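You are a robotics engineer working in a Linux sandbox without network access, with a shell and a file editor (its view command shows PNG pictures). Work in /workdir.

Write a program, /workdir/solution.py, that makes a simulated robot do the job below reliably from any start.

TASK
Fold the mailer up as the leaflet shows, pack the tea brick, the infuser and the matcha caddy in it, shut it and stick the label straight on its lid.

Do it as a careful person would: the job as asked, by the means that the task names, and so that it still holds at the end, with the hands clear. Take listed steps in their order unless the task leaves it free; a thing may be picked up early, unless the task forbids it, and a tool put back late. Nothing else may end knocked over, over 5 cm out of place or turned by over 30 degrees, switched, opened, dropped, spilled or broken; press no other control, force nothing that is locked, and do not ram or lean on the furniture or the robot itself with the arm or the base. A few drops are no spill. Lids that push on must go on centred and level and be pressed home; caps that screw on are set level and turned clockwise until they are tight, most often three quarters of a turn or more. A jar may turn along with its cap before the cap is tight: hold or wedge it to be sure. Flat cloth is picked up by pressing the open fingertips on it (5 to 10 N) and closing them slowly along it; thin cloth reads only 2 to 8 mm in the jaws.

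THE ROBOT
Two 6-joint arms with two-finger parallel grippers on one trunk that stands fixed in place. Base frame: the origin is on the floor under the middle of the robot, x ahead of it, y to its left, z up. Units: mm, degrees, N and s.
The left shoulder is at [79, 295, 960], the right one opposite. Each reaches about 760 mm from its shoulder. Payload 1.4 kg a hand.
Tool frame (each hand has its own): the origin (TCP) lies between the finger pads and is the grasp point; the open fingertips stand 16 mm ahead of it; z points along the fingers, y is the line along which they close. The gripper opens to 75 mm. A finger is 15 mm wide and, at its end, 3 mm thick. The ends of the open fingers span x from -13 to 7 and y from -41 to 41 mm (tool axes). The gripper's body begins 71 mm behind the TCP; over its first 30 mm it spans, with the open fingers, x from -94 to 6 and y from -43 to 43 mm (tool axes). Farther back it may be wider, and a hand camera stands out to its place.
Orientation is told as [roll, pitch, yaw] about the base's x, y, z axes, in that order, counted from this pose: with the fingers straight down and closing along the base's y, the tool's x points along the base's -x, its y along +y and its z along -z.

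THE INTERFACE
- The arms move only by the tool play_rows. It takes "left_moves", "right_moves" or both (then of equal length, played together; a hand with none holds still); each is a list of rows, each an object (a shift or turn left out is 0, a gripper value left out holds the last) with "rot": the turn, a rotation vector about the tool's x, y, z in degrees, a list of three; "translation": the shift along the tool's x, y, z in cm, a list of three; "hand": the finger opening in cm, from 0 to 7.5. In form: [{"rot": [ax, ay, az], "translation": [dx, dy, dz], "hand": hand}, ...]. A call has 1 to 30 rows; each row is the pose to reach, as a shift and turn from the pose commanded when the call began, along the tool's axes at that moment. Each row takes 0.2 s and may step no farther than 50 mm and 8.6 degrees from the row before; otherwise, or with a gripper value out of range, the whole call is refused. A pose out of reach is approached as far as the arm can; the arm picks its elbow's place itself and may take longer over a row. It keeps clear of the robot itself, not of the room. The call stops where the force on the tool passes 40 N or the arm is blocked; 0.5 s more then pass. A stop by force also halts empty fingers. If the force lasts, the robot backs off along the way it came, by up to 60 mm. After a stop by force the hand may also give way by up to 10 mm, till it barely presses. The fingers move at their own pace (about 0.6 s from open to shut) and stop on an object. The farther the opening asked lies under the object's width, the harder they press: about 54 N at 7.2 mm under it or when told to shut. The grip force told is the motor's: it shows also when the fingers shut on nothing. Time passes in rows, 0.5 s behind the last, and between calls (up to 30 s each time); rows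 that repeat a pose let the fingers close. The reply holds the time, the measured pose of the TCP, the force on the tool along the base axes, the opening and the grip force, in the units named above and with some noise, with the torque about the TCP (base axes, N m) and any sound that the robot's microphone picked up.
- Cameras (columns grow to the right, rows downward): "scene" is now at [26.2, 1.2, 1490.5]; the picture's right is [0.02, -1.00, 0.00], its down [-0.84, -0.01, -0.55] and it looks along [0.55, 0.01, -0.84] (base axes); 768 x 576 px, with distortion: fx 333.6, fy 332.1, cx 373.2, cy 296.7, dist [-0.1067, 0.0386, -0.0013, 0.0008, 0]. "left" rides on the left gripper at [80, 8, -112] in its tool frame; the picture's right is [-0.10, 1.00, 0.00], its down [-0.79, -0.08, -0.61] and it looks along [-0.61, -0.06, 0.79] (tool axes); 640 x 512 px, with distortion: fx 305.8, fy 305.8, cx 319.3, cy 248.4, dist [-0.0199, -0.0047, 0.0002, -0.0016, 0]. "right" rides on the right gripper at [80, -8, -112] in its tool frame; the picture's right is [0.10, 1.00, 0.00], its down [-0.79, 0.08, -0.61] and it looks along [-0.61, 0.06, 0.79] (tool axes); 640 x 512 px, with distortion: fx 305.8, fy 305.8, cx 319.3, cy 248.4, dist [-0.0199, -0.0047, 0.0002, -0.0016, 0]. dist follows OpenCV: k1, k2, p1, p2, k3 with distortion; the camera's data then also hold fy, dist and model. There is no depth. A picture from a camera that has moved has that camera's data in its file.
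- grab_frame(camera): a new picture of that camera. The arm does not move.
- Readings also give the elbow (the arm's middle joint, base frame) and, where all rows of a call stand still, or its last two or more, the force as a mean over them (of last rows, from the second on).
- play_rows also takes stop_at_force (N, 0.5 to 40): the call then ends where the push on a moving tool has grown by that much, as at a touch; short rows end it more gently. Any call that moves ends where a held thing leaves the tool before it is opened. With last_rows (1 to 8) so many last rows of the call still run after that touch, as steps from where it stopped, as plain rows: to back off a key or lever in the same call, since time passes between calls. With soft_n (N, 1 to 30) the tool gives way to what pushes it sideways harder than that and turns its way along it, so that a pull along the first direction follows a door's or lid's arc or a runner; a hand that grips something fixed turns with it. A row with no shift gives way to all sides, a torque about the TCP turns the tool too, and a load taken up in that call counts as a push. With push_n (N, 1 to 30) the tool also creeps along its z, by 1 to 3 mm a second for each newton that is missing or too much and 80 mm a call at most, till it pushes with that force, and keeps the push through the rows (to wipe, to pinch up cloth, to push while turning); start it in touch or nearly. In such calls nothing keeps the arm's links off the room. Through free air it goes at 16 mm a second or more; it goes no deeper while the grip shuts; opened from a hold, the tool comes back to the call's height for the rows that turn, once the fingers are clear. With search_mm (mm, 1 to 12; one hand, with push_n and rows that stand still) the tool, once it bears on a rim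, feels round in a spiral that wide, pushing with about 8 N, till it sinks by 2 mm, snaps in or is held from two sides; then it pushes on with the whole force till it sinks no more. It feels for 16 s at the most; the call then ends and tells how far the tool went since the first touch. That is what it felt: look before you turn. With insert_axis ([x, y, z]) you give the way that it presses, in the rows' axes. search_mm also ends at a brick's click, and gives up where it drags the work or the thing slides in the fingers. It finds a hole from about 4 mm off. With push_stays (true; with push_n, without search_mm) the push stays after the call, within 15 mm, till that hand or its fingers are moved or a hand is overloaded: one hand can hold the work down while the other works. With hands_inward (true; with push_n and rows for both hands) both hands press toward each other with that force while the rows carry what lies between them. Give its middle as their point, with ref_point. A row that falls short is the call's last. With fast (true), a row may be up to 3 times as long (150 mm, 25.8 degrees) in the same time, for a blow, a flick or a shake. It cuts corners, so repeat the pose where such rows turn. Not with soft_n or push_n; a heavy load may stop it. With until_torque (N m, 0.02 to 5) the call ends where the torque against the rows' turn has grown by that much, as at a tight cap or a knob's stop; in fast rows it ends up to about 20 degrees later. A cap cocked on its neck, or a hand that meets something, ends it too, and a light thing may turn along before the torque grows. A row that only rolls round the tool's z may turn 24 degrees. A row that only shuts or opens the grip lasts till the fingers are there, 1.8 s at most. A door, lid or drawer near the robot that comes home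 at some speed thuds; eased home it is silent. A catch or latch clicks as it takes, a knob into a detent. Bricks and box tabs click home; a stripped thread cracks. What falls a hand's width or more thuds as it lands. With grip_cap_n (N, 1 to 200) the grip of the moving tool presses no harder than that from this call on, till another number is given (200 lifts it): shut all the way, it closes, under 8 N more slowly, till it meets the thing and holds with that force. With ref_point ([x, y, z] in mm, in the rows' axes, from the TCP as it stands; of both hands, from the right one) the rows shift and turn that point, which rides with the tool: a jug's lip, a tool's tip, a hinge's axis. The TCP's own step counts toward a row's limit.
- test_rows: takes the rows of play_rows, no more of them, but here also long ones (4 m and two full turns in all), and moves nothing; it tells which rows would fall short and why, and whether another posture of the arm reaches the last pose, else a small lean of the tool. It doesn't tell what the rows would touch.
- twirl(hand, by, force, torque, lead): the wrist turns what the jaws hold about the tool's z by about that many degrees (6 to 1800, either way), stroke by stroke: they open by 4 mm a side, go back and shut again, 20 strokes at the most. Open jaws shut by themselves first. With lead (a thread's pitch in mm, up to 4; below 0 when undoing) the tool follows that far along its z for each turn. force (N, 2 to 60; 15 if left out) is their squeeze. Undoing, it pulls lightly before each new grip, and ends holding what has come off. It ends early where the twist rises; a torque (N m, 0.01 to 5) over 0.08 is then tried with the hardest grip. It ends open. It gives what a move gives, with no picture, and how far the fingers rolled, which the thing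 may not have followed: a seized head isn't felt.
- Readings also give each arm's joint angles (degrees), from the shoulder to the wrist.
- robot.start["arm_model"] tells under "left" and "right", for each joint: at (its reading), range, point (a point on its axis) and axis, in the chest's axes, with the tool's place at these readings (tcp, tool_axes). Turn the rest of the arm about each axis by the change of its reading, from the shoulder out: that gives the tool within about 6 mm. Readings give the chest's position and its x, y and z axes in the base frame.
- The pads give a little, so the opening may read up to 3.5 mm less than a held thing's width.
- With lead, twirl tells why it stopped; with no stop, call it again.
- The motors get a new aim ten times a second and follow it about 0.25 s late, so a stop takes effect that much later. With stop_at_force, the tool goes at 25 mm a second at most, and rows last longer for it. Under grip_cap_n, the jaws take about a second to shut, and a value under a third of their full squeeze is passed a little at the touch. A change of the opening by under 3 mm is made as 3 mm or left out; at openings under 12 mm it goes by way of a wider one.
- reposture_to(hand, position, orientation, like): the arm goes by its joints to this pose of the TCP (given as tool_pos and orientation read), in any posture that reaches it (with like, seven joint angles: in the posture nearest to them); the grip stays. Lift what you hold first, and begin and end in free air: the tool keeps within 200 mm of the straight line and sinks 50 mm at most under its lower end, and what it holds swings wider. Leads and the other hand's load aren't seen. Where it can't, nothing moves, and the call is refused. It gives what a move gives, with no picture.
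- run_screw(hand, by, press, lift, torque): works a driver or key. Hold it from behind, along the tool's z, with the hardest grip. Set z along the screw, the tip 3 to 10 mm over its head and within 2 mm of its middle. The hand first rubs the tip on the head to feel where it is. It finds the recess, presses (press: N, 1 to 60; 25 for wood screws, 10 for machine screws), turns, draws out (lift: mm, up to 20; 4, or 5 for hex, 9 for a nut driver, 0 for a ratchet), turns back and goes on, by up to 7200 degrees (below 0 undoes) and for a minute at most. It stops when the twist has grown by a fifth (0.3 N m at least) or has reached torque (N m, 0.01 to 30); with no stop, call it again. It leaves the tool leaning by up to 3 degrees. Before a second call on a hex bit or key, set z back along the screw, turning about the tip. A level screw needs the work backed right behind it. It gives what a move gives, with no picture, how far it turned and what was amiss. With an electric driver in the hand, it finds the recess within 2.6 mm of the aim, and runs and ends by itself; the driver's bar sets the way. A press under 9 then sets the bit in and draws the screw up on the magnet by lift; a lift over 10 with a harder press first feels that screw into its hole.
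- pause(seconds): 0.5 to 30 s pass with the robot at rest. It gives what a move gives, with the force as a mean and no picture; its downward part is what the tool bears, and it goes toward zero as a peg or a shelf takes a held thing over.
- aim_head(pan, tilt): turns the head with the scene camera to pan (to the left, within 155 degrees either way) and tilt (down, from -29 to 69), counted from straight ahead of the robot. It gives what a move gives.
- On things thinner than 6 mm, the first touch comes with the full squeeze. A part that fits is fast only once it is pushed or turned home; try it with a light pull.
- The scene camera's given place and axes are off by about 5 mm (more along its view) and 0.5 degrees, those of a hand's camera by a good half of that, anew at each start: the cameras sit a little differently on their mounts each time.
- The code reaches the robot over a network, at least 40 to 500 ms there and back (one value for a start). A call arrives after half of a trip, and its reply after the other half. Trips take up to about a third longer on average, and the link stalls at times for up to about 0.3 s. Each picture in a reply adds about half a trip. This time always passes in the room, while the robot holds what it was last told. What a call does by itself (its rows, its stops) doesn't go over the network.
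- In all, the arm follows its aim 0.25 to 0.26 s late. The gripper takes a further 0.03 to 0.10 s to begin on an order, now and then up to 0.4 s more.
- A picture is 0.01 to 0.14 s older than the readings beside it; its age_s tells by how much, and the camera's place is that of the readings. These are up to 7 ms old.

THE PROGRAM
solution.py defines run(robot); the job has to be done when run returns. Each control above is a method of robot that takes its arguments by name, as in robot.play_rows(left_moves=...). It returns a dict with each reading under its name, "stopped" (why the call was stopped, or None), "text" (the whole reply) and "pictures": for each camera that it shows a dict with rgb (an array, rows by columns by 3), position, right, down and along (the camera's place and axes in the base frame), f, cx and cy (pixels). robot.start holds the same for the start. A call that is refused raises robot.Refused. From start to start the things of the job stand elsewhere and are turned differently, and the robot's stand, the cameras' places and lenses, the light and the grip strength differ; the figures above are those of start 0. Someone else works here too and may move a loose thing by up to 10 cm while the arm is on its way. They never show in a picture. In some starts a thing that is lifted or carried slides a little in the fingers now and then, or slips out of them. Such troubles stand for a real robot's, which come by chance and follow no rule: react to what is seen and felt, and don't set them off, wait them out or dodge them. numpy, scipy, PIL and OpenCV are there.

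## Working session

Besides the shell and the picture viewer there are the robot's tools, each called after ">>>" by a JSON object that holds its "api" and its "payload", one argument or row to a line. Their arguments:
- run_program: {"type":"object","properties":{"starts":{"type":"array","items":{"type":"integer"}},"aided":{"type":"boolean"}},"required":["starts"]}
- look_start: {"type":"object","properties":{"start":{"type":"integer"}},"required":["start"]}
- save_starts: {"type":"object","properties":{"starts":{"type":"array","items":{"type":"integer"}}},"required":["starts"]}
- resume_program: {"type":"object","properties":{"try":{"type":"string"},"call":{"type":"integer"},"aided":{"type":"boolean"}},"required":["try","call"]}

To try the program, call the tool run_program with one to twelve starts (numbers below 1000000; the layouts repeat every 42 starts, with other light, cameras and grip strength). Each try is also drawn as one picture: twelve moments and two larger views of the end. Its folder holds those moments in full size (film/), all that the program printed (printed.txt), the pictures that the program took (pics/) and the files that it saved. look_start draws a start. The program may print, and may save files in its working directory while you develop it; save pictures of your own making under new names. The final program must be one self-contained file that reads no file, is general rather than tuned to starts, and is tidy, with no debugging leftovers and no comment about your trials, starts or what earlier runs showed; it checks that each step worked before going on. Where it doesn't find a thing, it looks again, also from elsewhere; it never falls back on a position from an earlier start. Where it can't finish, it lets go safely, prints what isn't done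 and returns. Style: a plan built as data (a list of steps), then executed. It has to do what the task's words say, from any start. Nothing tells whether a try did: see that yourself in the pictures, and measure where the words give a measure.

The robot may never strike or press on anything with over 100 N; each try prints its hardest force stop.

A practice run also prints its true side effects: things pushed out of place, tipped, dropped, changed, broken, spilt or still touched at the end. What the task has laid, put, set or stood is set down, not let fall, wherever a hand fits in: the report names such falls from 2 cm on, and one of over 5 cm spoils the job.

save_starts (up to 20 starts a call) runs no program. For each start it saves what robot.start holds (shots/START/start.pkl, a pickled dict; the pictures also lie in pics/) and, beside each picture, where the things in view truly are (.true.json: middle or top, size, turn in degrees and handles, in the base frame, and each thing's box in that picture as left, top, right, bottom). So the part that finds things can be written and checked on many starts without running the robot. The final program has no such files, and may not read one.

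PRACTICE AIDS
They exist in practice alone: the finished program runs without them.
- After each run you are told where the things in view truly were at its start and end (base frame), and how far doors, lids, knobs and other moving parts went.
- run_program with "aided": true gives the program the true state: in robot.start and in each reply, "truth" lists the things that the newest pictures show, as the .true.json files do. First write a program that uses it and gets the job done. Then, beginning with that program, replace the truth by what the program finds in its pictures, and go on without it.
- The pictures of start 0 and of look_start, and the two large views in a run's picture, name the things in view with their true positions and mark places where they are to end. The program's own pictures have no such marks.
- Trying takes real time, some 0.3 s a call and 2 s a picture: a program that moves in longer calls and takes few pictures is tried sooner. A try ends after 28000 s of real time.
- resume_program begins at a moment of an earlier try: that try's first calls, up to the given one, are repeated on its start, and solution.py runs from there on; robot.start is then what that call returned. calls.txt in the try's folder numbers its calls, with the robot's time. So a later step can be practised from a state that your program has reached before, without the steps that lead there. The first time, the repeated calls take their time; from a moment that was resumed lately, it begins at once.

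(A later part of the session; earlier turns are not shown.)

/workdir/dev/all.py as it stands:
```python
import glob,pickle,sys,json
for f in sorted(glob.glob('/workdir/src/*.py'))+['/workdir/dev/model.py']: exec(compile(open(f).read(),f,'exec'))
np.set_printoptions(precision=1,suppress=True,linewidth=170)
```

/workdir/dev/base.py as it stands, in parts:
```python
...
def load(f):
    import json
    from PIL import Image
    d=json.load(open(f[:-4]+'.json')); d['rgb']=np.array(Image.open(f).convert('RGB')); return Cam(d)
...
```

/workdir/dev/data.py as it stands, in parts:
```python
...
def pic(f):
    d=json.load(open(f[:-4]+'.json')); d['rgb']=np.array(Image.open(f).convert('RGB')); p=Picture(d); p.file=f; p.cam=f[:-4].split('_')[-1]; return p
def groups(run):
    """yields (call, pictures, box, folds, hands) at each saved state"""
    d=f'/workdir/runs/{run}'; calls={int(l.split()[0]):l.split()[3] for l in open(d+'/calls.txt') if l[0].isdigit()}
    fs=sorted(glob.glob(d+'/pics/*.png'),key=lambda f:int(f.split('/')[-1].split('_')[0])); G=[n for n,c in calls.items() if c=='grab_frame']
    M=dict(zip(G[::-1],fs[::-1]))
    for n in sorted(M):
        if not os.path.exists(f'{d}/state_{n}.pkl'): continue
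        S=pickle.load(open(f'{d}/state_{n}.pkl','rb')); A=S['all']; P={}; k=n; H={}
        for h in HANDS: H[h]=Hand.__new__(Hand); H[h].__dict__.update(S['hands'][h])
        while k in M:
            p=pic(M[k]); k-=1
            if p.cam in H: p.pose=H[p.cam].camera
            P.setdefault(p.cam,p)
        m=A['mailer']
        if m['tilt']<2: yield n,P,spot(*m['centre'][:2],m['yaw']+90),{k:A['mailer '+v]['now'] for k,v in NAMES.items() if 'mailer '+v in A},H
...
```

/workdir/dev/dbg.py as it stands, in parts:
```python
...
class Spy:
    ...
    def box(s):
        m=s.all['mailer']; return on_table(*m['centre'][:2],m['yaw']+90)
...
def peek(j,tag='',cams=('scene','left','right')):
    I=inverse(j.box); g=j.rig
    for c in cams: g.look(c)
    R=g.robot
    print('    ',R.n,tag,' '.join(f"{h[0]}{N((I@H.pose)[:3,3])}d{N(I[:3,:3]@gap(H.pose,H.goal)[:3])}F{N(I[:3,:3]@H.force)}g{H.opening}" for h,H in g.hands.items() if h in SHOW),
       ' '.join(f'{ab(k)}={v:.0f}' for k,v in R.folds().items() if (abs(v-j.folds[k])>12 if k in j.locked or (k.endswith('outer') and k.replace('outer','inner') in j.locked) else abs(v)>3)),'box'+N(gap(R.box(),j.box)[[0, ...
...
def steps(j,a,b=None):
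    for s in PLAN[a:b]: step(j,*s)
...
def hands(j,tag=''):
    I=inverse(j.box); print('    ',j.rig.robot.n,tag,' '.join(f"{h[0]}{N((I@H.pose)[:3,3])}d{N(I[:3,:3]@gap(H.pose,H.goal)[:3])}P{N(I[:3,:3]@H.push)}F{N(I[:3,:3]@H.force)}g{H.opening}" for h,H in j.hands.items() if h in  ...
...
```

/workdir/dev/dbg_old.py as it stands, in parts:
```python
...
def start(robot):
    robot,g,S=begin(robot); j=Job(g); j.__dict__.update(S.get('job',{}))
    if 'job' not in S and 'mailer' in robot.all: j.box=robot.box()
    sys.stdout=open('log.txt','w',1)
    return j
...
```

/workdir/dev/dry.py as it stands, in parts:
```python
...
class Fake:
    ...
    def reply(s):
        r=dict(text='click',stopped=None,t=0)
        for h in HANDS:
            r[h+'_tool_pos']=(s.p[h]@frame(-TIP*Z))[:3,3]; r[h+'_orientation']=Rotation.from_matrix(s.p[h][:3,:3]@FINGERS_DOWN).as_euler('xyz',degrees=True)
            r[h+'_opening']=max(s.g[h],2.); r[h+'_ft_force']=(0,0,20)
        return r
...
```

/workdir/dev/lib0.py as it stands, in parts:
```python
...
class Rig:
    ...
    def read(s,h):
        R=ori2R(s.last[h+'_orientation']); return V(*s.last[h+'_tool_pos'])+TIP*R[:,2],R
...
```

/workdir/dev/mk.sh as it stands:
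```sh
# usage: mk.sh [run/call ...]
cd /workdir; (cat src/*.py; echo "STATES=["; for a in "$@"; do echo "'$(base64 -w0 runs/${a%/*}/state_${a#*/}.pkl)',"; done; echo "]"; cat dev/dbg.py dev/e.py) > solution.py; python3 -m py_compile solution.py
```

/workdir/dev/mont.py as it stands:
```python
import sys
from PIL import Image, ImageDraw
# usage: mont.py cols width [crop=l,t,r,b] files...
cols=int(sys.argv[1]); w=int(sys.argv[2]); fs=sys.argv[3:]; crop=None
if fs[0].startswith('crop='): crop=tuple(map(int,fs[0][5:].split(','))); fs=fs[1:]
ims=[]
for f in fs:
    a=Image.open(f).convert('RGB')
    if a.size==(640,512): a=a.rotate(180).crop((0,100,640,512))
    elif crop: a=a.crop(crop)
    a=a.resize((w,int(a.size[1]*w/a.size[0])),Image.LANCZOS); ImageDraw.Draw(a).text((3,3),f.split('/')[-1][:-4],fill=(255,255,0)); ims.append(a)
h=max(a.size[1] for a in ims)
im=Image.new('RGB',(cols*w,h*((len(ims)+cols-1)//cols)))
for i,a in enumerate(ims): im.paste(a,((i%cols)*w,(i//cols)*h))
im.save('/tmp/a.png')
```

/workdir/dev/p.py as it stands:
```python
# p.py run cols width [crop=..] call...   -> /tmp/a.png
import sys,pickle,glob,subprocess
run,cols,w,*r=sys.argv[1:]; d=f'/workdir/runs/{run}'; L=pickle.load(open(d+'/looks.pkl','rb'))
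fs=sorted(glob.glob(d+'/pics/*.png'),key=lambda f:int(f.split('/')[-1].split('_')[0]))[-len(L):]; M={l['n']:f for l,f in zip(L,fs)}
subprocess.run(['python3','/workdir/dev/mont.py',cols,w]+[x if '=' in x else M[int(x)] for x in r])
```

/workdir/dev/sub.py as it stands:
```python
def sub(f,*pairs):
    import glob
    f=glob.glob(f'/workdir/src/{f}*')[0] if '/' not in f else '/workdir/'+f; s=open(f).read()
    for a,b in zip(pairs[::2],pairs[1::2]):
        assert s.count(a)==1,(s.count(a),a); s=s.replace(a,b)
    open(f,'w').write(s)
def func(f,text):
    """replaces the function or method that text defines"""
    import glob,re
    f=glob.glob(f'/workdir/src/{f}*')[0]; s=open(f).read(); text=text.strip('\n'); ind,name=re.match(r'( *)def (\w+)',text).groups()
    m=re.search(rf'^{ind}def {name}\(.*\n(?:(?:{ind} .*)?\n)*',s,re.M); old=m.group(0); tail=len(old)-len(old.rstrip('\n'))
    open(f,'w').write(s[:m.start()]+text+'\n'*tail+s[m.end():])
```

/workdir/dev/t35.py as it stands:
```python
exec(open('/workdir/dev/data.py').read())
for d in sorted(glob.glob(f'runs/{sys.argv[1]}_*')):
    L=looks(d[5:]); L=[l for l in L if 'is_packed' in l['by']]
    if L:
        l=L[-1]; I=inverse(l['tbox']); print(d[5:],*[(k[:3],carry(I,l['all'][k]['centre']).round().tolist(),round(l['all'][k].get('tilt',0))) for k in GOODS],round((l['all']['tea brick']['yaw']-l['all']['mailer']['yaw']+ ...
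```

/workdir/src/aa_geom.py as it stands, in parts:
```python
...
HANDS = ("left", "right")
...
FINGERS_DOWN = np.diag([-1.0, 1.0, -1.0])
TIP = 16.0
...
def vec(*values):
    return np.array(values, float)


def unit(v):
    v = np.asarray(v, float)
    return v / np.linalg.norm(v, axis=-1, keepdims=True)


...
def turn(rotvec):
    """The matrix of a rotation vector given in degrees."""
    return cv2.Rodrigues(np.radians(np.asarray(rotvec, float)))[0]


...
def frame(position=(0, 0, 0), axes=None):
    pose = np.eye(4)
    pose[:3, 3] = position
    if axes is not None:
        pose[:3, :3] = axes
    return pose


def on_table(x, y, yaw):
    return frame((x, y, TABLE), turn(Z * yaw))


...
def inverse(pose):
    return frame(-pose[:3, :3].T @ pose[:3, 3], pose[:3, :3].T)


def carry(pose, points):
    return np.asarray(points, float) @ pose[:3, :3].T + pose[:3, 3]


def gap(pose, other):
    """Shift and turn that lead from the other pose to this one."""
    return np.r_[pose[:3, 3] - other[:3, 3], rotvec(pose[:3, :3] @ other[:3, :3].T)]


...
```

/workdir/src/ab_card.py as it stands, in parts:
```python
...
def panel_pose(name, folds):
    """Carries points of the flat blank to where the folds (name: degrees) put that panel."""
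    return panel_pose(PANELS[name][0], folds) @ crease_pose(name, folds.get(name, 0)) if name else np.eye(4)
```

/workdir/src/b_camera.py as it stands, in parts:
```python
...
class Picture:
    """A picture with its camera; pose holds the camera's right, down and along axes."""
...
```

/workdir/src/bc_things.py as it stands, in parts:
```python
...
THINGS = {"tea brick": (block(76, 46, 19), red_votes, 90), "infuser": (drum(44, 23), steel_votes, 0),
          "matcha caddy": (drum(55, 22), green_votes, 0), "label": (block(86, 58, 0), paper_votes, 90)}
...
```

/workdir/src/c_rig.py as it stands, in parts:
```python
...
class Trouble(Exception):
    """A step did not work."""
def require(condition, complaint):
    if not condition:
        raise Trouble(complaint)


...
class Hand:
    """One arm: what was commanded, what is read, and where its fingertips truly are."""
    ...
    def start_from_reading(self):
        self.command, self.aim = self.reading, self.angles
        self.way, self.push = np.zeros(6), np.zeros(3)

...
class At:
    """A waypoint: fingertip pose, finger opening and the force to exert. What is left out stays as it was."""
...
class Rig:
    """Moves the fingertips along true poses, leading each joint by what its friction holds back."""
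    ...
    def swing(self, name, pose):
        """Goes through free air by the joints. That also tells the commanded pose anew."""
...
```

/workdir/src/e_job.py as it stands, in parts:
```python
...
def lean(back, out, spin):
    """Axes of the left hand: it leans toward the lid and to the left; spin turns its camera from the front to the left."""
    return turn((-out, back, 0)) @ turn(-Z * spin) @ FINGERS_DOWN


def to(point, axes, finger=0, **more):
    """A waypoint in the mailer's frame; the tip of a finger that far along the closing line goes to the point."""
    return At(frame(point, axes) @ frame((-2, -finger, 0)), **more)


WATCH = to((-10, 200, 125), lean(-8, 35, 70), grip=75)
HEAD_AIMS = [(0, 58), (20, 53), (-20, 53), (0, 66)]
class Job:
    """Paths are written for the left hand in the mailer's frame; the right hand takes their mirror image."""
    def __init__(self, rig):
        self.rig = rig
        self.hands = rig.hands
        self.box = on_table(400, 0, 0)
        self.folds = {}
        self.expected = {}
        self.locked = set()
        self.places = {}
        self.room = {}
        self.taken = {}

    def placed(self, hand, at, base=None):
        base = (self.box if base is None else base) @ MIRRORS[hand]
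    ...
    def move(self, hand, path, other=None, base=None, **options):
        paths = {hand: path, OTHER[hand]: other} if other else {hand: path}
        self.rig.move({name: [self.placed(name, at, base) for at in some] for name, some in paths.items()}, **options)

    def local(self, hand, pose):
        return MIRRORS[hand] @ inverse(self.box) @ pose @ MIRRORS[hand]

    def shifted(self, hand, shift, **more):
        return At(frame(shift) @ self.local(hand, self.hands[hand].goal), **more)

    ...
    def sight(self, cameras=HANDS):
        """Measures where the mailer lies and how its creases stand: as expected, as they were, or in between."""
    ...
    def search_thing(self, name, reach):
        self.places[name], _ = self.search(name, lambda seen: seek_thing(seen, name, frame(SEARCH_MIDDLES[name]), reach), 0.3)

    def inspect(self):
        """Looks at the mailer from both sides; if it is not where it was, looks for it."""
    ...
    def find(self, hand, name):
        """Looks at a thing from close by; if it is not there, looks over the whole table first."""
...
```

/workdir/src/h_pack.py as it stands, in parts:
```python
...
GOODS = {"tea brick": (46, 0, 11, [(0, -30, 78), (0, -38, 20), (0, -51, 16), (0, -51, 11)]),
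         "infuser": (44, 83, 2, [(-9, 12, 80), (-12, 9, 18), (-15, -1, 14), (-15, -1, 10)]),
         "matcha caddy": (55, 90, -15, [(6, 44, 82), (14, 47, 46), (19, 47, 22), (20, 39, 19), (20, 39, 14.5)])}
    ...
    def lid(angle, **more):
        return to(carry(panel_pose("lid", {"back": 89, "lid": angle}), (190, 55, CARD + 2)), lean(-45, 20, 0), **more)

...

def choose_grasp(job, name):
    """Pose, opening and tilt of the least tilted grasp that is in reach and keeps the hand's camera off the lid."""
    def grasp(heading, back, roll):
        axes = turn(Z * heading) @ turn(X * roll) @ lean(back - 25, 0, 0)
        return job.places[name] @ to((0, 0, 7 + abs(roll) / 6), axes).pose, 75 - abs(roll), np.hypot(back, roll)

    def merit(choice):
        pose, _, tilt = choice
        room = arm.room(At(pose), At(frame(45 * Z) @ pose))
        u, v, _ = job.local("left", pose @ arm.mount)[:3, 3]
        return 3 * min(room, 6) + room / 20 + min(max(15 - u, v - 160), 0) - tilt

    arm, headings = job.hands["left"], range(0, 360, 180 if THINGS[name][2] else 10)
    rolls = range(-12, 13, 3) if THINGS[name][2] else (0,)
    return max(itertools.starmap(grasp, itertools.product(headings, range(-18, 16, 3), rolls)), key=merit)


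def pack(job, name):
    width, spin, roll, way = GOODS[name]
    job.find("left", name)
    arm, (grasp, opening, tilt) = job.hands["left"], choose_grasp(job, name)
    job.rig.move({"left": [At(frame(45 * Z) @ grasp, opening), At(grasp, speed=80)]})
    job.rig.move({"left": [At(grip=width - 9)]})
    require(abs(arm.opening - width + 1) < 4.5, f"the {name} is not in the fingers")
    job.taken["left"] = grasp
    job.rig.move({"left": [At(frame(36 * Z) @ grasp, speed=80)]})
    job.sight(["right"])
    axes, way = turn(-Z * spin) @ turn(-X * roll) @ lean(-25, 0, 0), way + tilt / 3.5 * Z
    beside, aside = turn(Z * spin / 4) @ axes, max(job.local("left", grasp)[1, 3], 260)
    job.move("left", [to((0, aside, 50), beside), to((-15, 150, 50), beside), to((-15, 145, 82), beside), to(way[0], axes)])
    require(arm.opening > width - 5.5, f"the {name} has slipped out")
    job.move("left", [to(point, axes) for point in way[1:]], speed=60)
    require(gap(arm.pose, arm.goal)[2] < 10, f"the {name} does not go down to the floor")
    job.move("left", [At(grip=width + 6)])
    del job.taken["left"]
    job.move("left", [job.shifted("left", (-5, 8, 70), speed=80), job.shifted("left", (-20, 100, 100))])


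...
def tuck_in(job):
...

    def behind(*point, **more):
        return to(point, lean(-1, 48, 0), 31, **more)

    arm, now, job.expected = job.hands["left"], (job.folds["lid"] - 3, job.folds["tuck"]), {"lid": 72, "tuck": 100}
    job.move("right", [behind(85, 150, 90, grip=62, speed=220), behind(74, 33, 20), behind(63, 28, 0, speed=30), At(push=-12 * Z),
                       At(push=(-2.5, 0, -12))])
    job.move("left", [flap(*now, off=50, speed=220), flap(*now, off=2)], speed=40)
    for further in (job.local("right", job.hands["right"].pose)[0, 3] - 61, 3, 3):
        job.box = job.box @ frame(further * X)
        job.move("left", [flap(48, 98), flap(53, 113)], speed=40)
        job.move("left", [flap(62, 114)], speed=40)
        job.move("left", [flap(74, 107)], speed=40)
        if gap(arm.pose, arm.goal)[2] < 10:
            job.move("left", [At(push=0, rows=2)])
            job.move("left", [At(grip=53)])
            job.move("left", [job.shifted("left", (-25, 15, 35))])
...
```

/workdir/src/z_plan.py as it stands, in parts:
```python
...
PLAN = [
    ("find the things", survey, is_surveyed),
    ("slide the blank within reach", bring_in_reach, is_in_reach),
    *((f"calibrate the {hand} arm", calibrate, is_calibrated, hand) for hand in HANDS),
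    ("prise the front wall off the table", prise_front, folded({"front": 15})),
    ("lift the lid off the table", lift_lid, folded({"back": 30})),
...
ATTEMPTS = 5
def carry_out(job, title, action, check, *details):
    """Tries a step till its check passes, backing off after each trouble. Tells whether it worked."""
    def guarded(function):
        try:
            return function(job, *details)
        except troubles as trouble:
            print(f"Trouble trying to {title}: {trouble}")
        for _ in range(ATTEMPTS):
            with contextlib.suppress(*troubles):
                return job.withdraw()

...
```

```bash
cd /workdir; sh dev/q 109; sed -n '/lean_lid/,$p' runs/109_start65/log.txt | cut -c1-150 | head -40; python3 dev/t35.py 109 | tr -d "'" | sed 's/\.0//g'
```

```text
== runs/109_start22 [382]END 
== runs/109_start25 
  [237]pack ! the matcha caddy is not in the fingers
[255]pack [411]END 
== runs/109_start26 [372]END 
== runs/109_start27 
  [224]pack ! the matcha caddy is not in the fingers
[245]pack [401]END 
== runs/109_start29 [386]END 
== runs/109_start31 
  [13]bring_in_reach ! stopped in row 3 (right hand): the force on the tool passed its limit at 40 N (the readi
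[26]bring_in_reach [392]END 
== runs/109_start45 
  [54]prise_front ! stopped in row 12 (left hand): the held thing left the tool; the commanded pose is now t

  [225]pack ! the matcha caddy is not in the fingers
[243]pack [399]END 
== runs/109_start63 [374]END 
== runs/109_start64 [372]END 
== runs/109_start65 
  [199]pack ! the tea brick is not in the fingers
[217]pack 
  [217]pack ! the tea brick is not in the fingers
[239]pack 
  [239]pack ! the tea brick is not in the fingers
[257]pack 
  [257]pack ! the tea brick is not in the fingers
[275]pack 
  [275]pack ! the tea brick is not in the fingers

  [275]pack STOP 293 given up

== runs/109_start68 
  [201]pack ! the infuser is not in the fingers
[219]pack [391]END 
== runs/109_start73 [378]END 
[188] t=403 lean_lid_back
  193 sight (62,97) (397,-10,0) d(-4,3,0) l=1 lw=8 lo=94/90 ro=89? 
  199 sight (61,96,98) (396,-12,0) d(-5,1,-1) l=-15/-17 lw=7 lo=91 ro=90 
[199] t=427 pack tea brick
  201 seek tea brick 0.95 d(-3,0,-1) at(59,300,15,18,0)
TROUBLE 203 [('pack', 'require(abs(arm.opening - width + 1) < 4.5, f"the {name} is ')]
     206 after l(72,299,26)d(16,1,12)F(-2,0,7)g37.0 r(4,-196,125)d(0,1,-2)F(-4,0,0)g75.0 l=-16 lw=6 box(5,-1,1)
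Trouble trying to pack the tea brick: the tea brick is not in the fingers
  216 sight (61,96,98) (396,-11,0) d(-5,2,-1) l=-15/-17 lw=8 lo=90 ro=90 
  217 seek tea brick 0.09 d(-57,-237,72) at(93,300,15,17,0)
[217] t=450 pack tea brick
  219 seek tea brick 0.93 d(-3,0,0) at(93,300,15,17,0)
  221 seek tea brick 0.92 d(-6,-3,0) at(93,300,15,17,0)
  223 seek tea brick 0.93 d(-3,0,-1) at(93,300,15,17,0)
TROUBLE 225 [('pack', 'require(abs(arm.opening - width + 1) < 4.5, f"the {name} is ')]
     228 after l(109,299,29)d(18,0,15)F(-1,1,6)g36.7 r(-129,-468,198)d(-2,0,-2)F(-2,3,-1)g75.0 l=-16 lw=6 box(5,-2,1)
Trouble trying to pack the tea brick: the tea brick is not in the fingers
  238 sight (61,96,99) (396,-12,0) d(-5,1,-1) l=-15/-17 lw=7 lo=90 ro=90 
  239 seek tea brick 0.10 d(-54,-236,73) at(91,299,15,17,0)
[239] t=479 pack tea brick
  241 seek tea brick 0.94 d(-2,1,-1) at(91,299,15,17,0)
TROUBLE 243 [('pack', 'require(abs(arm.opening - width + 1) < 4.5, f"the {name} is ')]
     246 after l(108,299,30)d(19,1,16)F(-1,0,6)g36.7 r(4,-200,126)d(0,-2,-1)F(-3,0,0)g75.0 l=-16 lw=6 box(5,-1,1)
Trouble trying to pack the tea brick: the tea brick is not in the fingers
  256 sight (61,97,98) (396,-12,0) d(-5,1,-1) l=-15/-17 lw=7 lo=91 ro=90 
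  257 seek tea brick 0.11 d(-51,-233,76) at(88,299,15,17,0)
[257] t=501 pack tea brick
  259 seek tea brick 0.94 d(-3,1,-1) at(88,299,15,17,0)
TROUBLE 261 [('pack', 'require(abs(arm.opening - width + 1) < 4.5, f"the {name} is ')]
     264 after l(103,297,30)d(18,-1,16)F(-1,-1,7)g36.7 r(3,-200,125)d(0,-1,-1)F(-3,1,0)g75.0 l=-16 lw=6 box(5,-1,1)
Trouble trying to pack the tea brick: the tea brick is not in the fingers
  274 sight (61,96,98) (396,-11,0) d(-5,2,-1) l=-15/-17 lw=7 lo=91 ro=90 
  275 seek tea brick 0.10 d(-49,-234,74) at(86,299,15,17,0)
[275] t=523 pack tea brick
  277 seek tea brick 0.94 d(-2,0,-1) at(86,299,15,17,0)
TROUBLE 279 [('pack', 'require(abs(arm.opening - width + 1) < 4.5, f"the {name} is ')]
     282 after l(104,298,29)d(20,1,15)F(0,0,7)g36.7 r(4,-200,127)d(0,-1,0)F(-2,0,0)g75.0 l=-16 lw=6 box(5,-2,1)
Trouble trying to pack the tea brick: the tea brick is not in the fingers
  292 sight (61,96,98) (396,-12,0) d(-5,1,-1) l=-15/-17 lw=7 lo=90 ro=90 
  293 seek tea brick 0.10 d(-45,-234,73) at(83,298,15,17,0)
109_start22 (tea, [1, -45, 12], 0) (inf, [-10, 0, 14], 0) (mat, [22, 40, 14], 0) 1
109_start25 (tea, [-6, -50, 12], 0) (inf, [-12, -5, 14], 0) (mat, [16, 47, 14], 0) 2
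109_start26 (tea, [-2, -47, 12], 0) (inf, [-11, -3, 14], 0) (mat, [19, 43, 14], 0) 0
109_start27 (tea, [0, -47, 12], 0) (inf, [-12, 1, 14], 0) (mat, [15, 45, 14], 0) 0
109_start29 (tea, [-1, -46, 12], 0) (inf, [-11, -1, 14], 0) (mat, [19, 45, 14], 0) 1
109_start31 (tea, [-3, -43, 12], 0) (inf, [-11, 3, 14], 0) (mat, [21, 43, 14], 0) 0
109_start45 (tea, [0, -46, 12], 0) (inf, [-12, 1, 14], 0) (mat, [16, 43, 14], 0) 0
109_start63 (tea, [0, -47, 12], 0) (inf, [-11, -1, 14], 0) (mat, [20, 42, 14], 0) -1
109_start64 (tea, [-1, -44, 12], 0) (inf, [-12, 1, 14], 0) (mat, [20, 44, 14], 0) -1
109_start65 (tea, [83, 298, 15], 0) (inf, [126, 311, 17], 0) (mat, [-20, 289, 17], 0) 17
109_start68 (tea, [-2, -47, 12], 0) (inf, [-11, -3, 14], 0) (mat, [19, 44, 14], 0) -1
109_start73 (tea, [2, -46, 12], 0) (inf, [-10, -1, 14], 0) (mat, [16, 46, 14], 0) 1
```

View /workdir/runs/109_start65/film.png

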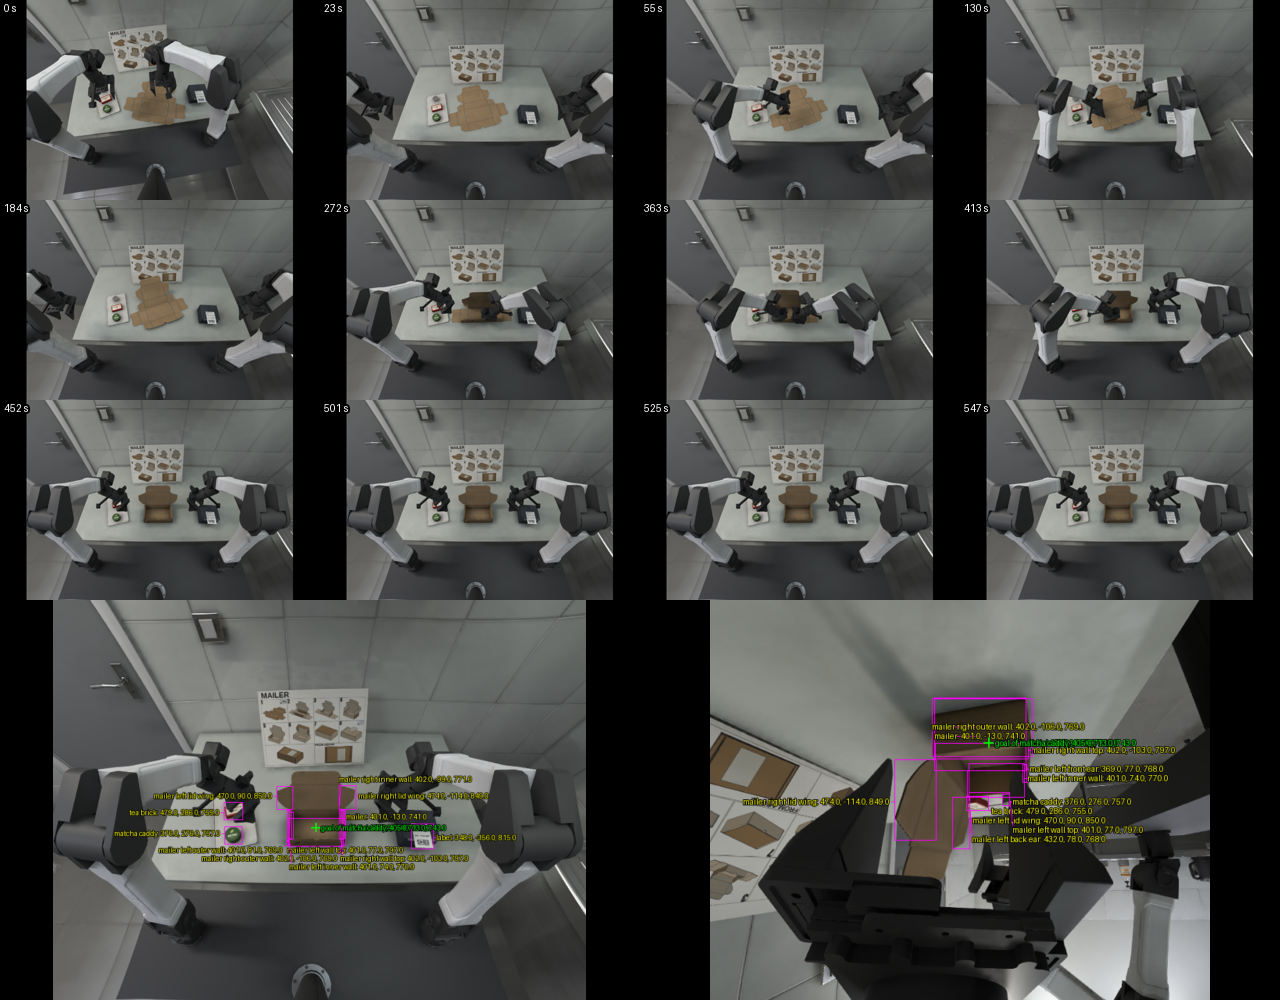

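```bash
cd /workdir && for k in 25 27 45 68; do echo == $k; grep -B2 -A8 "TROUBLE.*pack" runs/109_start$k/log.txt | grep -E "seek|after" | cut -c1-100; done; grep -E "^(199|20[0-9]) " runs/109_start65/trace.txt | cut -c1-120;  grep -h "not in the fingers" runs/10[0-7]_start*/log.txt runs/107*/printed.txt | sort | uniq -c; python3 dev/p.py 109_start65 3 500 201 205 204 219 227 226
```

```text
== 25
  239 seek matcha caddy 0.91 d(-1,-1,0) at(74,407,17,7,0)
     244 after l(73,405,12)d(-2,-1,-2)F(-1,-1,1)g45.9 r(3,-197,125)d(0,1,-1)F(-1,0,0)g75.0 l=-15 box
  255 seek matcha caddy 0.09 d(-87,-356,0) at(148,424,17,12,0)
  257 seek matcha caddy 0.68 d(-9,1,0) at(148,424,17,12,0)
  259 seek matcha caddy 0.83 d(-5,-8,0) at(148,424,17,12,0)
  261 seek matcha caddy 0.91 d(-1,0,0) at(148,424,17,12,0)
== 27
  229 seek matcha caddy 0.91 d(2,0,0) at(-111,305,17,0,0)
     234 after l(-111,308,13)d(-1,1,-1)F(-1,-1,2)g45.9 r(3,-200,125)d(2,0,-1)F(-1,1,1)g75.0 l=-15 bo
  245 seek matcha caddy 0.06 d(85,-383,0) at(-26,315,17,-1,0)
  247 seek matcha caddy 0.41 d(-18,0,0) at(-26,315,17,-1,0)
  249 seek matcha caddy 0.84 d(0,-3,0) at(-26,315,17,-1,0)
  251 seek matcha caddy 0.90 d(0,0,0) at(-26,315,17,-1,0)
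== 45
  227 seek matcha caddy 0.90 d(0,-1,0) at(96,265,17,-20,0)
     232 after l(95,263,13)d(-3,0,-1)F(0,0,2)g45.6 r(2,-199,126)d(1,0,-1)F(-1,1,0)g74.7 l=-14 lw=6 b
  243 seek matcha caddy 0.08 d(28,-217,0) at(34,283,17,-17,0)
  245 seek matcha caddy 0.43 d(0,-1,0) at(34,283,17,-17,0)
  247 seek matcha caddy 0.83 d(-2,-4,0) at(34,283,17,-17,0)
  249 seek matcha caddy 0.91 d(1,0,0) at(34,283,17,-17,0)
== 68
  203 seek infuser 0.58 d(-3,3,0) at(223,278,17,-20,0)
     208 after l(220,281,13)d(-2,0,-1)F(0,-1,2)g35.0 r(2,-197,125)d(0,1,-1)F(-2,1,0)g74.5 l=-16 box(
  219 seek infuser 0.21 d(-237,-372,0) at(180,321,17,-19,0)
  221 seek infuser 0.67 d(0,-1,0) at(180,321,17,-19,0)
  223 seek infuser 0.69 d(-1,-4,0) at(180,321,17,-19,0)
  225 seek infuser 0.69 d(-1,0,0) at(180,321,17,-19,0)
200 pack>find l(52,295,104)d(-2,-1,-2)F(-2,0,0)g75
202 pack l(62,297,26)d(6,-1,12)F(-3,0,9)g75
203 pack l(72,299,26)d(16,1,12)F(-2,0,7)g37
207 carry_out>guarded>withdraw l(72,299,26)d(16,1,12)F(-1,-1,6)g37 r(4,-196,125)d(0,1,-2)F(-3,2,0)g75
208 carry_out>guarded>withdraw l(71,299,26)d(15,0,12)F(0,-1,6)g51
209 carry_out>guarded>withdraw r(4,-196,125)d(0,1,-1)F(-3,2,0)g75
      2 Trouble trying to lift the lid off the table: the lid's wing is not in the fingers
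      2 Trouble trying to pack the infuser: the infuser is not in the fingers
      4 Trouble trying to pack the matcha caddy: the matcha caddy is not in the fingers
      2 Trouble trying to pack the tea brick: the tea brick is not in the fingers
```

View /tmp/a.png

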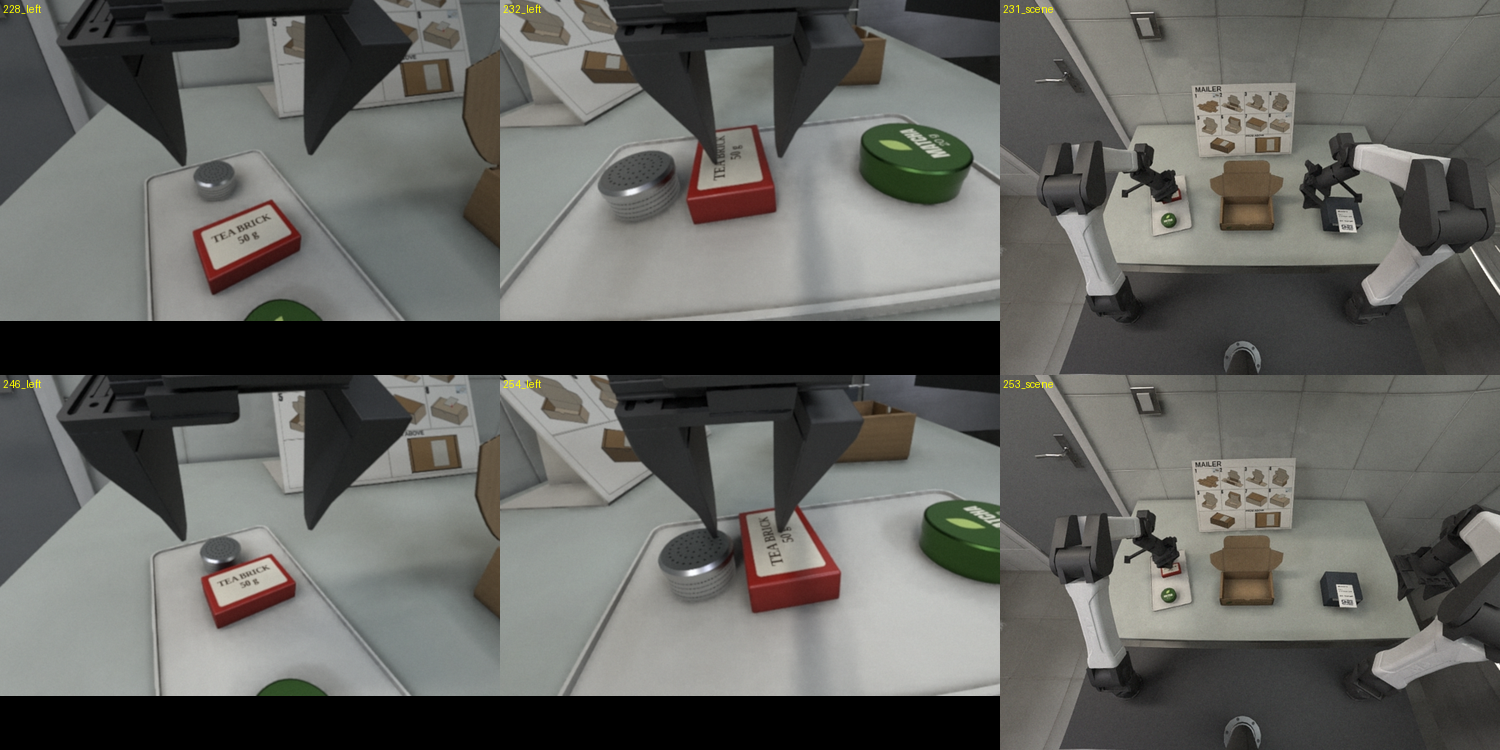

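```bash
cd /workdir && python3 - <<'E'
exec(open('dev/sub.py').read())
func('h_','''
def choose_grasp(job, name):
    """Pose and tilt of the least tilted grasp that is in reach, clear of the neighbours, and keeps the camera off the lid."""
    def grasp(heading, back, roll):
        axes = turn(Z * heading) @ turn(X * roll) @ lean(back - 25, 0, 0)
        return place @ to((0, 0, 7 + abs(roll) / 6), axes).pose, np.hypot(back, roll)

    def merit(choice):
        pose, tilt = choice
        room = arm.room(At(pose), At(frame(45 * Z) @ pose))
        u, v, _ = job.local("left", pose @ arm.mount)[:3, 3]
        return 3 * min(room, 6) + room / 20 + min(max(15 - u, v - 160), 0) + min(finger_room(job, name, pose), 14) - tilt

    arm, place = job.hands["left"], job.find("left", name)
    headings, rolls = ((0, 180), range(-12, 13, 3)) if THINGS[name][2] else (range(0, 360, 10), (0,))
    return max(itertools.starmap(grasp, itertools.product(headings, range(-18, 16, 3), rolls)), key=merit)
''')
sub('h_','def choose_grasp(job, name):','''def neighbours(name):
    return list(GOODS)[list(GOODS).index(name) + 1:]


def finger_room(job, name, grasp):
    """How far the open fingers stay from the goods that are still on the tray."""
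    fingers = carry(grasp, [(x, side * (GOODS[name][0] / 2 + 13), min(x, 0)) for x in (4, -6, -16) for side in (-1, 1)])
    return min((np.linalg.norm((fingers - job.places[other][:3, 3])[:, :2], axis=1).min() - GOODS[other][0] / 2
                for other in neighbours(name)), default=np.inf)


def choose_grasp(job, name):''','def pack(job, name):','''def slide_clear(job, name, grasp):
    """Presses on the thing's top and slides it to where the fingers fit between it and its neighbours."""
    shift = max((vec(x, y, 0) for x, y in itertools.product(range(-30, 31, 3), repeat=2)),
                key=lambda shift: min(finger_room(job, name, frame(shift) @ grasp), 18) - np.linalg.norm(shift) / 3)
    top = frame((THINGS[name][0][:, 2].max() - 7) * Z) @ grasp
    job.rig.move({"left": [At(frame(25 * Z) @ top, 0, speed=150), At(top), At(push=-3 * Z),
                           At(frame(shift) @ top, push=1.7 * unit(shift + 1e-6) - 3 * Z), At(rows=2), At(push=0, rows=4),
                           At(frame(shift + 40 * Z) @ top, speed=80)]}, speed=30)


def pick_up(job, name):
    """Returns the tilt of the grasp. After a miss it looks where the goods are now."""
    arm, width = job.hands["left"], GOODS[name][0]
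    for _ in range(4):
        grasp, tilt = choose_grasp(job, name)
        if finger_room(job, name, grasp) < 7:
            slide_clear(job, name, grasp)
            grasp, tilt = choose_grasp(job, name)
        job.rig.move({"left": [At(frame(45 * Z) @ grasp, width + 20), At(grasp, speed=80)], "right": [job.placed("right", WATCH)]})
        if gap(arm.pose, arm.goal)[2] < 7:
            job.rig.move({"left": [At(grip=width - 9)]})
        if abs(arm.opening - width + 1) < 4.5:
            job.taken["left"] = grasp
            job.rig.move({"left": [At(frame(36 * Z) @ grasp)]}, speed=80)
            return tilt
        job.rig.move({"left": [At(grip=width + 20, rows=3), At(frame(120 * Z) @ grasp @ frame(-20 * Z))]})
        for other in (name, *neighbours(name)):
            job.search_thing(other, 330)
    raise Trouble(f"the {name} is not in the fingers")


def pack(job, name):''')
func('h_','''
def pack(job, name):
    width, spin, roll, way = GOODS[name]
    arm, tilt = job.hands["left"], pick_up(job, name)
    job.sight(["right"])
    axes, way = turn(-Z * spin) @ turn(-X * roll) @ lean(-25, 0, 0), way + tilt / 3.5 * Z
    beside, aside = turn(Z * spin / 4) @ axes, max(job.local("left", arm.goal)[1, 3], 260)
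    job.move("left", [to((0, aside, 50), beside), to((-15, 150, 50), beside), to((-15, 145, 82), beside), to(way[0], axes)])
    require(arm.opening > width - 5.5, f"the {name} has slipped out")
    job.move("left", [to(point, axes) for point in way[1:]], speed=60)
    require(gap(arm.pose, arm.goal)[2] < 10, f"the {name} does not go down to the floor")
    job.move("left", [At(grip=width + 6)])
    del job.taken["left"]
    job.move("left", [job.shifted("left", (-5, 8, 70), speed=80), job.shifted("left", (-20, 100, 100))])
''')
E
sed -n '283,312p' runs/107_start31/calls.txt | cut -c1-100 | tr '\n' ';'; echo; for k in 31 73 22 26; do sh dev/tk 109_start$k 10; done
```

```text
283 558.3 s play_rows;284 559.3 s play_rows;285 560.5 s play_rows;286 563.9 s play_rows;287 566.5 s play_rows;288 566.5 s grab_frame;289 566.7 s grab_frame;290 566.8 s grab_frame;291 574.0 s play_rows;292 580.6 s play_rows;293 587.2 s play_rows;294 590.8 s play_rows;295 593.2 s play_rows;296 596.2 s play_rows;297 596.2 s grab_frame;298 596.3 s grab_frame;299 596.4 s grab_frame;300 603.8 s play_rows;301 606.8 s play_rows;302 608.5 s play_rows;303 609.5 s play_rows;304 610.8 s play_rows;305 611.7 s play_rows;306 617.3 s play_rows;307 618.8 s play_rows;308 621.4 s play_rows;309 624.4 s play_rows;310 624.5 s grab_frame;311 624.6 s grab_frame;312 624.7 s grab_frame;
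[316] t=647 tuck_in
319 l(13,198,126)d(0,0,-1)F(3,0,1) r63 l=43 t=59 box(-3,1,0)
322 l(-34,-32,143)d(-2,0,-2)F(0,-2,2) r63 l=44 t=59 box(-3,1,0)
325 l(-29,-30,97)d(-6,1,-8)F(-5,-1,5) r61 l=61 t=104 box(-2,2,-1)
328 l(-30,-29,83)d(-3,2,-7)F(-2,-1,4) r61 l=69 t=106 box(-2,2,-1)
331 l(-33,-29,69)d(1,2,1)F(-3,1,6) r61 l=76 t=104 box(-2,2,-1)
334 l(-35,-31,69)d(-1,1,0)F(-1,1,4) r61 l=76 t=104 box(-2,2,-1)
337 l(-30,-30,73)d(4,2,4)F(-1,2,6) r61 l=76 t=104 box(-2,2,-1)
340 l(-57,-11,104)d(1,5,0)F(3,-5,-1) r61 l=75 t=99 box(-2,2,-1)
343 l(-58,-11,103)d(1,6,0)F(2,-3,-1) r86 l=75 t=99 box(-2,2,-1)
[302] t=704 tuck_in
305 l(11,197,126)d(-1,0,0)F(4,0,0) r63 l=43 t=60 box(7,-2,0)
308 l(-34,-32,142)d(-2,0,-1)F(-1,-1,2) r63 l=44 t=60 box(7,-2,0)
311 l(-29,-30,99)d(-6,1,-7)F(-7,2,4) r61 l=60 t=104 box(7,-1,-1)
314 l(-31,-29,84)d(-3,3,-6)F(-2,0,4) r61 l=68 t=106 box(7,-1,-1)
317 l(-33,-29,69)d(1,2,0)F(-4,2,6) r61 l=76 t=104 box(7,-1,-1)
320 l(-35,-30,69)d(-1,1,0)F(-1,1,6) r61 l=76 t=105 box(7,-1,-1)
323 l(-31,-30,73)d(3,2,4)F(0,1,6) r61 l=76 t=103 box(7,-2,-1)
326 l(-57,-16,105)d(1,1,1)F(3,-4,-2) r61 l=75 t=100 box(7,-1,-1)
329 l(-58,-16,105)d(1,1,1)F(3,-2,-1) r86 l=75 t=100 box(7,-2,-1)
[306] t=661 tuck_in
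309 l(4,193,125)d(0,0,-1)F(4,0,0) r64 l=43 t=60 box(7,-9,0)
312 l(-33,-31,143)d(-2,0,-3)F(-1,-1,3) r64 l=43 t=60 box(7,-9,0)
315 l(-31,-28,96)d(-8,3,-10)F(-5,0,5) r61 l=60 t=104 box(6,-8,-1)
318 l(-32,-27,83)d(-4,4,-7)F(-3,-1,3) r61 l=68 t=107 box(6,-8,-1)
321 l(-33,-27,68)d(1,4,-1)F(-3,2,6) r61 l=76 t=106 box(6,-8,-1)
324 l(-34,-29,69)d(-1,3,0)F(-1,2,4) r61 l=76 t=106 box(6,-8,-1)
327 l(-30,-29,72)d(3,3,3)F(-2,3,6) r61 l=76 t=106 box(6,-8,-1)
330 l(-57,-15,104)d(2,2,0)F(2,-3,-2) r61 l=74 t=100 box(6,-8,-1)
333 l(-57,-15,104)d(2,2,0)F(1,-2,0) r87 l=74 t=100 box(6,-8,-1)
[296] t=712 tuck_in
299 l(23,197,126)d(-1,-1,0)F(3,0,-1) r64 l=43 t=59 box(5,0,0)
302 l(-34,-32,144)d(-2,0,-2)F(0,0,3) r64 l=43 t=59 box(5,0,0)
305 l(-30,-30,98)d(-6,2,-7)F(-2,-4,2) r61 l=59 t=104 box(3,0,-1)
308 l(-31,-29,86)d(-3,3,-4)F(-3,-1,4) r61 l=66 t=106 box(3,0,-1)
311 l(-33,-29,69)d(1,3,0)F(-2,-1,4) r61 l=75 t=105 box(3,0,-1)
314 l(-35,-30,69)d(-1,1,0)F(0,0,5) r61 l=75 t=105 box(3,0,-1)
317 l(-32,-29,73)d(2,2,5)F(0,1,2) r61 l=74 t=102 box(3,0,-1)
320 l(-58,-17,106)d(0,-1,2)F(3,-4,0) r61 l=74 t=100 box(3,0,-1)
323 l(-59,-17,106)d(0,0,2)F(2,-3,-2) r86 l=74 t=100 box(3,0,-1)
```

```bash
cd /workdir && for d in runs/10[2-9]_start*; do [ -f $d/log.txt ] && sh dev/tk ${d#runs/} 7 | awk -v d=${d#runs/} 'NR==2{a=$3} NR>=4&&NR<=6&&/^[0-9]+ l\(/{sub(/F.*/,"",$2); s=s" | "$2" "$4" "$5} END{if(s)print d,a,s}'; done | cut -c1-170; python3 - <<'E'
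exec(open('/workdir/dev/data.py').read())
def point(lid, tuck): return carry(panel_pose("tuck", {"back": 90, "lid": lid, "tuck": tuck}), (247, -32, -1))
for lid,tuck in ((40,60),(48,98),(53,113),(62,114),(74,107),(60,104),(68,106),(76,104)):
    levers = np.degrees([point(lid + 1, tuck), point(lid, tuck + 1)] - point(lid, tuck)); print(lid,tuck,point(lid,tuck),to(point(lid, tuck), lean(-35, 25, 90), -20).pose[:3,3],np.linalg.pinv(levers) @ (4 * (lid - 25), 2.4 * (tuck - 60)))
E
```

```text
104_start43 r64  | l(-29,-29,98)d(-5,3,-8) l=58 t=105 | l(-30,-28,84)d(-2,3,-6) l=66 t=106 | l(-33,-28,69)d(1,3,1) l=74 t=104
104_start44 r65  | l(-29,-30,98)d(-5,2,-7) l=58 t=104 | l(-30,-28,84)d(-2,3,-6) l=66 t=106 | l(-32,-28,69)d(2,3,0) l=74 t=105
104_start45 r65  | l(-30,-29,97)d(-6,2,-8) l=60 t=106 | l(-30,-28,85)d(-2,3,-5) l=67 t=108 | l(-33,-28,69)d(0,3,0) l=76 t=105
104_start46 r64  | l(-30,-28,97)d(-6,3,-9) l=60 t=103 | l(-31,-27,82)d(-3,4,-8) l=68 t=104 | l(-33,-27,69)d(1,4,0) l=75 t=104
104_start48 r64  | l(-30,-30,98)d(-6,1,-8) l=59 t=106 | l(-31,-29,84)d(-3,2,-6) l=66 t=108 | l(-33,-29,69)d(0,2,0) l=75 t=105
104_start49 r63  | l(-29,-30,98)d(-5,2,-8) l=59 t=104 | l(-30,-29,84)d(-2,3,-6) l=66 t=105 | l(-32,-28,69)d(2,3,0) l=74 t=104
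104_start55 r64  | l(-29,-30,98)d(-6,2,-7) l=58 t=105 | l(-30,-28,84)d(-3,3,-6) l=66 t=107 | l(-33,-29,69)d(1,3,0) l=75 t=106
104_start59 r64  | l(-28,-30,100)d(-5,1,-6) l=58 t=109 | l(-29,-29,87)d(-1,3,-3) l=66 t=112 | l(-32,-29,68)d(1,3,-1) l=76 t=108
104_start61 r64  | l(-30,-27,97)d(-7,4,-8) l=59 t=104 | l(-31,-26,84)d(-3,5,-6) l=66 t=105 | l(-32,-26,69)d(1,5,0) l=75 t=105
109_start22 r64  | l(-31,-28,96)d(-8,3,-10) l=60 t=104 | l(-32,-27,83)d(-4,4,-7) l=68 t=107 | l(-33,-27,68)d(1,4,-1) l=76 t=106
109_start25 r64  | l(-30,-29,98)d(-7,2,-7) l=58 box(3,8,-1) | l(-31,-28,86)d(-3,4,-4) l=65 box(3,8,-1) | l(-33,-28,69)d(1,3,0) l=74 box(3,8,-1)
109_start26 r64  | l(-30,-30,98)d(-6,2,-7) l=59 t=104 | l(-31,-29,86)d(-3,3,-4) l=66 t=106 | l(-33,-29,69)d(1,3,0) l=75 t=105
109_start27 r63  | l(-32,-32,100)d(-8,0,-6) l=58 t=99 | l(-32,-30,88)d(-5,1,-2) l=64 t=102 | l(-34,-31,71)d(0,1,3) l=73 t=103
109_start29 r65  | l(-30,-29,96)d(-7,2,-9) l=60 t=105 | l(-31,-28,83)d(-3,3,-7) l=68 t=108 | l(-33,-28,67)d(1,4,-1) l=76 t=106
109_start31 r63  | l(-29,-30,97)d(-6,1,-8) l=61 t=104 | l(-30,-29,83)d(-3,2,-7) l=69 t=106 | l(-33,-29,69)d(1,2,1) l=76 t=104
109_start45 r64  | l(-30,-28,98)d(-6,3,-7) l=59 t=105 | l(-31,-27,84)d(-3,4,-6) l=68 t=106 | l(-33,-27,69)d(1,4,0) l=76 t=105
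109_start63 r65  | l(-29,-28,97)d(-6,3,-8) l=59 t=107 | l(-31,-27,84)d(-3,4,-6) l=66 t=107 | l(-33,-27,69)d(1,4,0) l=75 t=106
109_start64 r64  | l(-32,-28,96)d(-8,3,-10) l=60 t=103 | l(-33,-27,82)d(-5,4,-8) l=68 t=105 | l(-34,-27,69)d(-1,4,0) l=75 t=104
109_start68 r64  | l(-30,-29,98)d(-7,2,-7) l=58 t=105 | l(-31,-28,85)d(-3,3,-5) l=66 t=106 | l(-32,-28,69)d(1,3,0) l=74 t=106
109_start73 r63  | l(-29,-30,99)d(-6,1,-7) l=60 t=104 | l(-31,-29,84)d(-3,3,-6) l=68 t=106 | l(-33,-29,69)d(1,2,0) l=76 t=104
40 60 [-42.6 -32.  136.1] [-26.5 -31.3 147.9] [-0.7  0.  -0.1]
48 98 [-42.7 -32.  105.6] [-26.5 -31.3 117.5] [ 2.3  0.  -2.1]
53 113 [-39.8 -32.   93.5] [-23.6 -31.3 105.4] [ 3.7 -0.  -2.6]
62 114 [-43.9 -32.   78.1] [-27.7 -31.3  89.9] [ 4.2 -0.  -2.4]
74 107 [-49.8 -32.   56.9] [-33.6 -31.3  68.8] [ 3.8  0.  -1.9]
60 104 [-48.  -32.   82.9] [-31.8 -31.3  94.8] [ 3.1 -0.  -2.1]
68 106 [-49.7 -32.   68. ] [-33.5 -31.3  79.9] [ 3.5 -0.  -2. ]
76 104 [-51.3 -32.   53.3] [-35.1 -31.3  65.2] [ 3.5 -0.  -1.8]
```

```bash
cd /workdir && cat > dev/rebuild.py <<'E'
# rebuilds the calibration of an unaided run from its pictures: rebuild.py run t  -> runs/run/state_0.pkl
exec(open('/workdir/dev/data.py').read())
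run=sys.argv[1]; d=f'/workdir/runs/{run}'
fs=[f for f in sorted(glob.glob(d+'/pics/*.png'),key=lambda f:int(f.split('/')[-1].split('_')[0])) if '/000_' not in f]
S=pickle.load(open(f"/workdir/shots/{run.split('start')[1]}/start.pkl",'rb'))
M={h:inverse(Hand(h,S).reading)@Picture(S['pictures'][h]).pose for h in HANDS}
class Replay:
    Refused=KeyError; start=S
    def reply(s,**k):
        r=dict(S,text='',stopped=None)
        for h in HANDS:
            p=pic(next(f for f in fs if f.endswith(h+'.png'))).pose@inverse(M[h])
            r[h+'_tool_pos']=(p@frame(-TIP*Z))[:3,3]; r[h+'_orientation']=Rotation.from_matrix(p[:3,:3]@FINGERS_DOWN).as_euler('xyz',degrees=True)
        return r
    play_rows=aim_head=reposture_to=reply
    def grab_frame(s,camera):
        f=fs.pop(0); assert f.endswith(camera+'.png'),(f,camera); m=json.load(open(f[:-4]+'.json')); m['rgb']=np.array(Image.open(f).convert('RGB')); return dict(pictures={camera:m})
g=Rig(Replay()); j=Job(g)
for st in PLAN[:4]: print(st[0],carry_out(j,*st))
for h,H in g.hands.items(): print(h,H.error,H.misfits)
pickle.dump(dict(n=0,t=float(sys.argv[2]),hands={h:H.__dict__ for h,H in g.hands.items()},all={},rig=dict(tints=g.tints,head_error=g.head_error),job={k:v for k,v in j.__dict__.items() if k not in('rig','hands')}),open(d+'/state_0.pkl','wb'))
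E
python3 dev/rebuild.py 107_start31 609.5
python3 - <<'E'
exec(open('/workdir/dev/sub.py').read())
sub('z_','''    for _ in range(ATTEMPTS):
        guarded(action)''','''    for job.attempt in range(ATTEMPTS):
        guarded(action)''')
sub('e_','''        self.taken = {}
''','''        self.taken = {}
        self.attempt = 0
''')
sub('h_','''    for further in (job.local("right", job.hands["right"].pose)[0, 3] - 61, 3, 3):''','''    slack = job.local("right", job.hands["right"].pose)[0, 3] - 58
    for further in (slack + 3 * (job.attempt % 3), 3, 3):''')
E
cat > dev/e.py <<'E'
def resync(j):
    for h,H in j.hands.items(): H.start_from_reading(); H.grip=H.opening; j.rig.swing(h,H.goal)
def go(j):
    global PEEK
    if j.rig.reply['t']>600:
        j.rig.head=HEAD_AIMS[0]; j.box=on_table(400,25,0); peek(j,'as it was'); j.box=j.rig.robot.box(); peek(j,'',('scene',)); resync(j)
        j.move('left',[j.shifted('left',(-25,15,50))]); j.move('right',[j.shifted('right',(15,5,20)),j.shifted('right',(25,120,90))])
        j.folds=FOLDS; j.locked=LOCKED; j.inspect(); j.inspect()
        PEEK=[('tuck_in',('scene','right'))]; steps(j,18,20)
    else:
        PEEK=[('pick_up',('left',))]; steps(j,11,14)
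E
python3 - >> dev/e.py <<'E'
import pickle
S=pickle.load(open('/workdir/runs/109_start31/state_316.pkl','rb'))['job']; print('FOLDS=',{k:round(float(v)) for k,v in S['folds'].items()}); print('LOCKED=',S['locked'])
E
sh dev/mk.sh 107_start31/0
```

```text
find the things True
slide the blank within reach True
calibrate the left arm True
calibrate the right arm True
left [-0.3 -0.1 -0.1 -1.  -0.1  2.8  0.   0.   0.3  0.8 -0.9 -2.6 -0.9 -0.1 -0.8 -0.   0.2 -0.6 -4.8  0.1  0.1 -0. ] [2.8 2.3 1.8 1.9 1.9 1.5 1.5 1.4]
right [-0.8  0.6  0.7  1.6  1.1 -2.5  0.   0.   0.4  0.9 10.8  1.  -1.1 -0.  -1.3 -0.   1.3  1.2 -1.9 -0.2  0.2 -0.4] [3.  3.  3.3 1.8 2.4 1.4 3.9 1.6]
```

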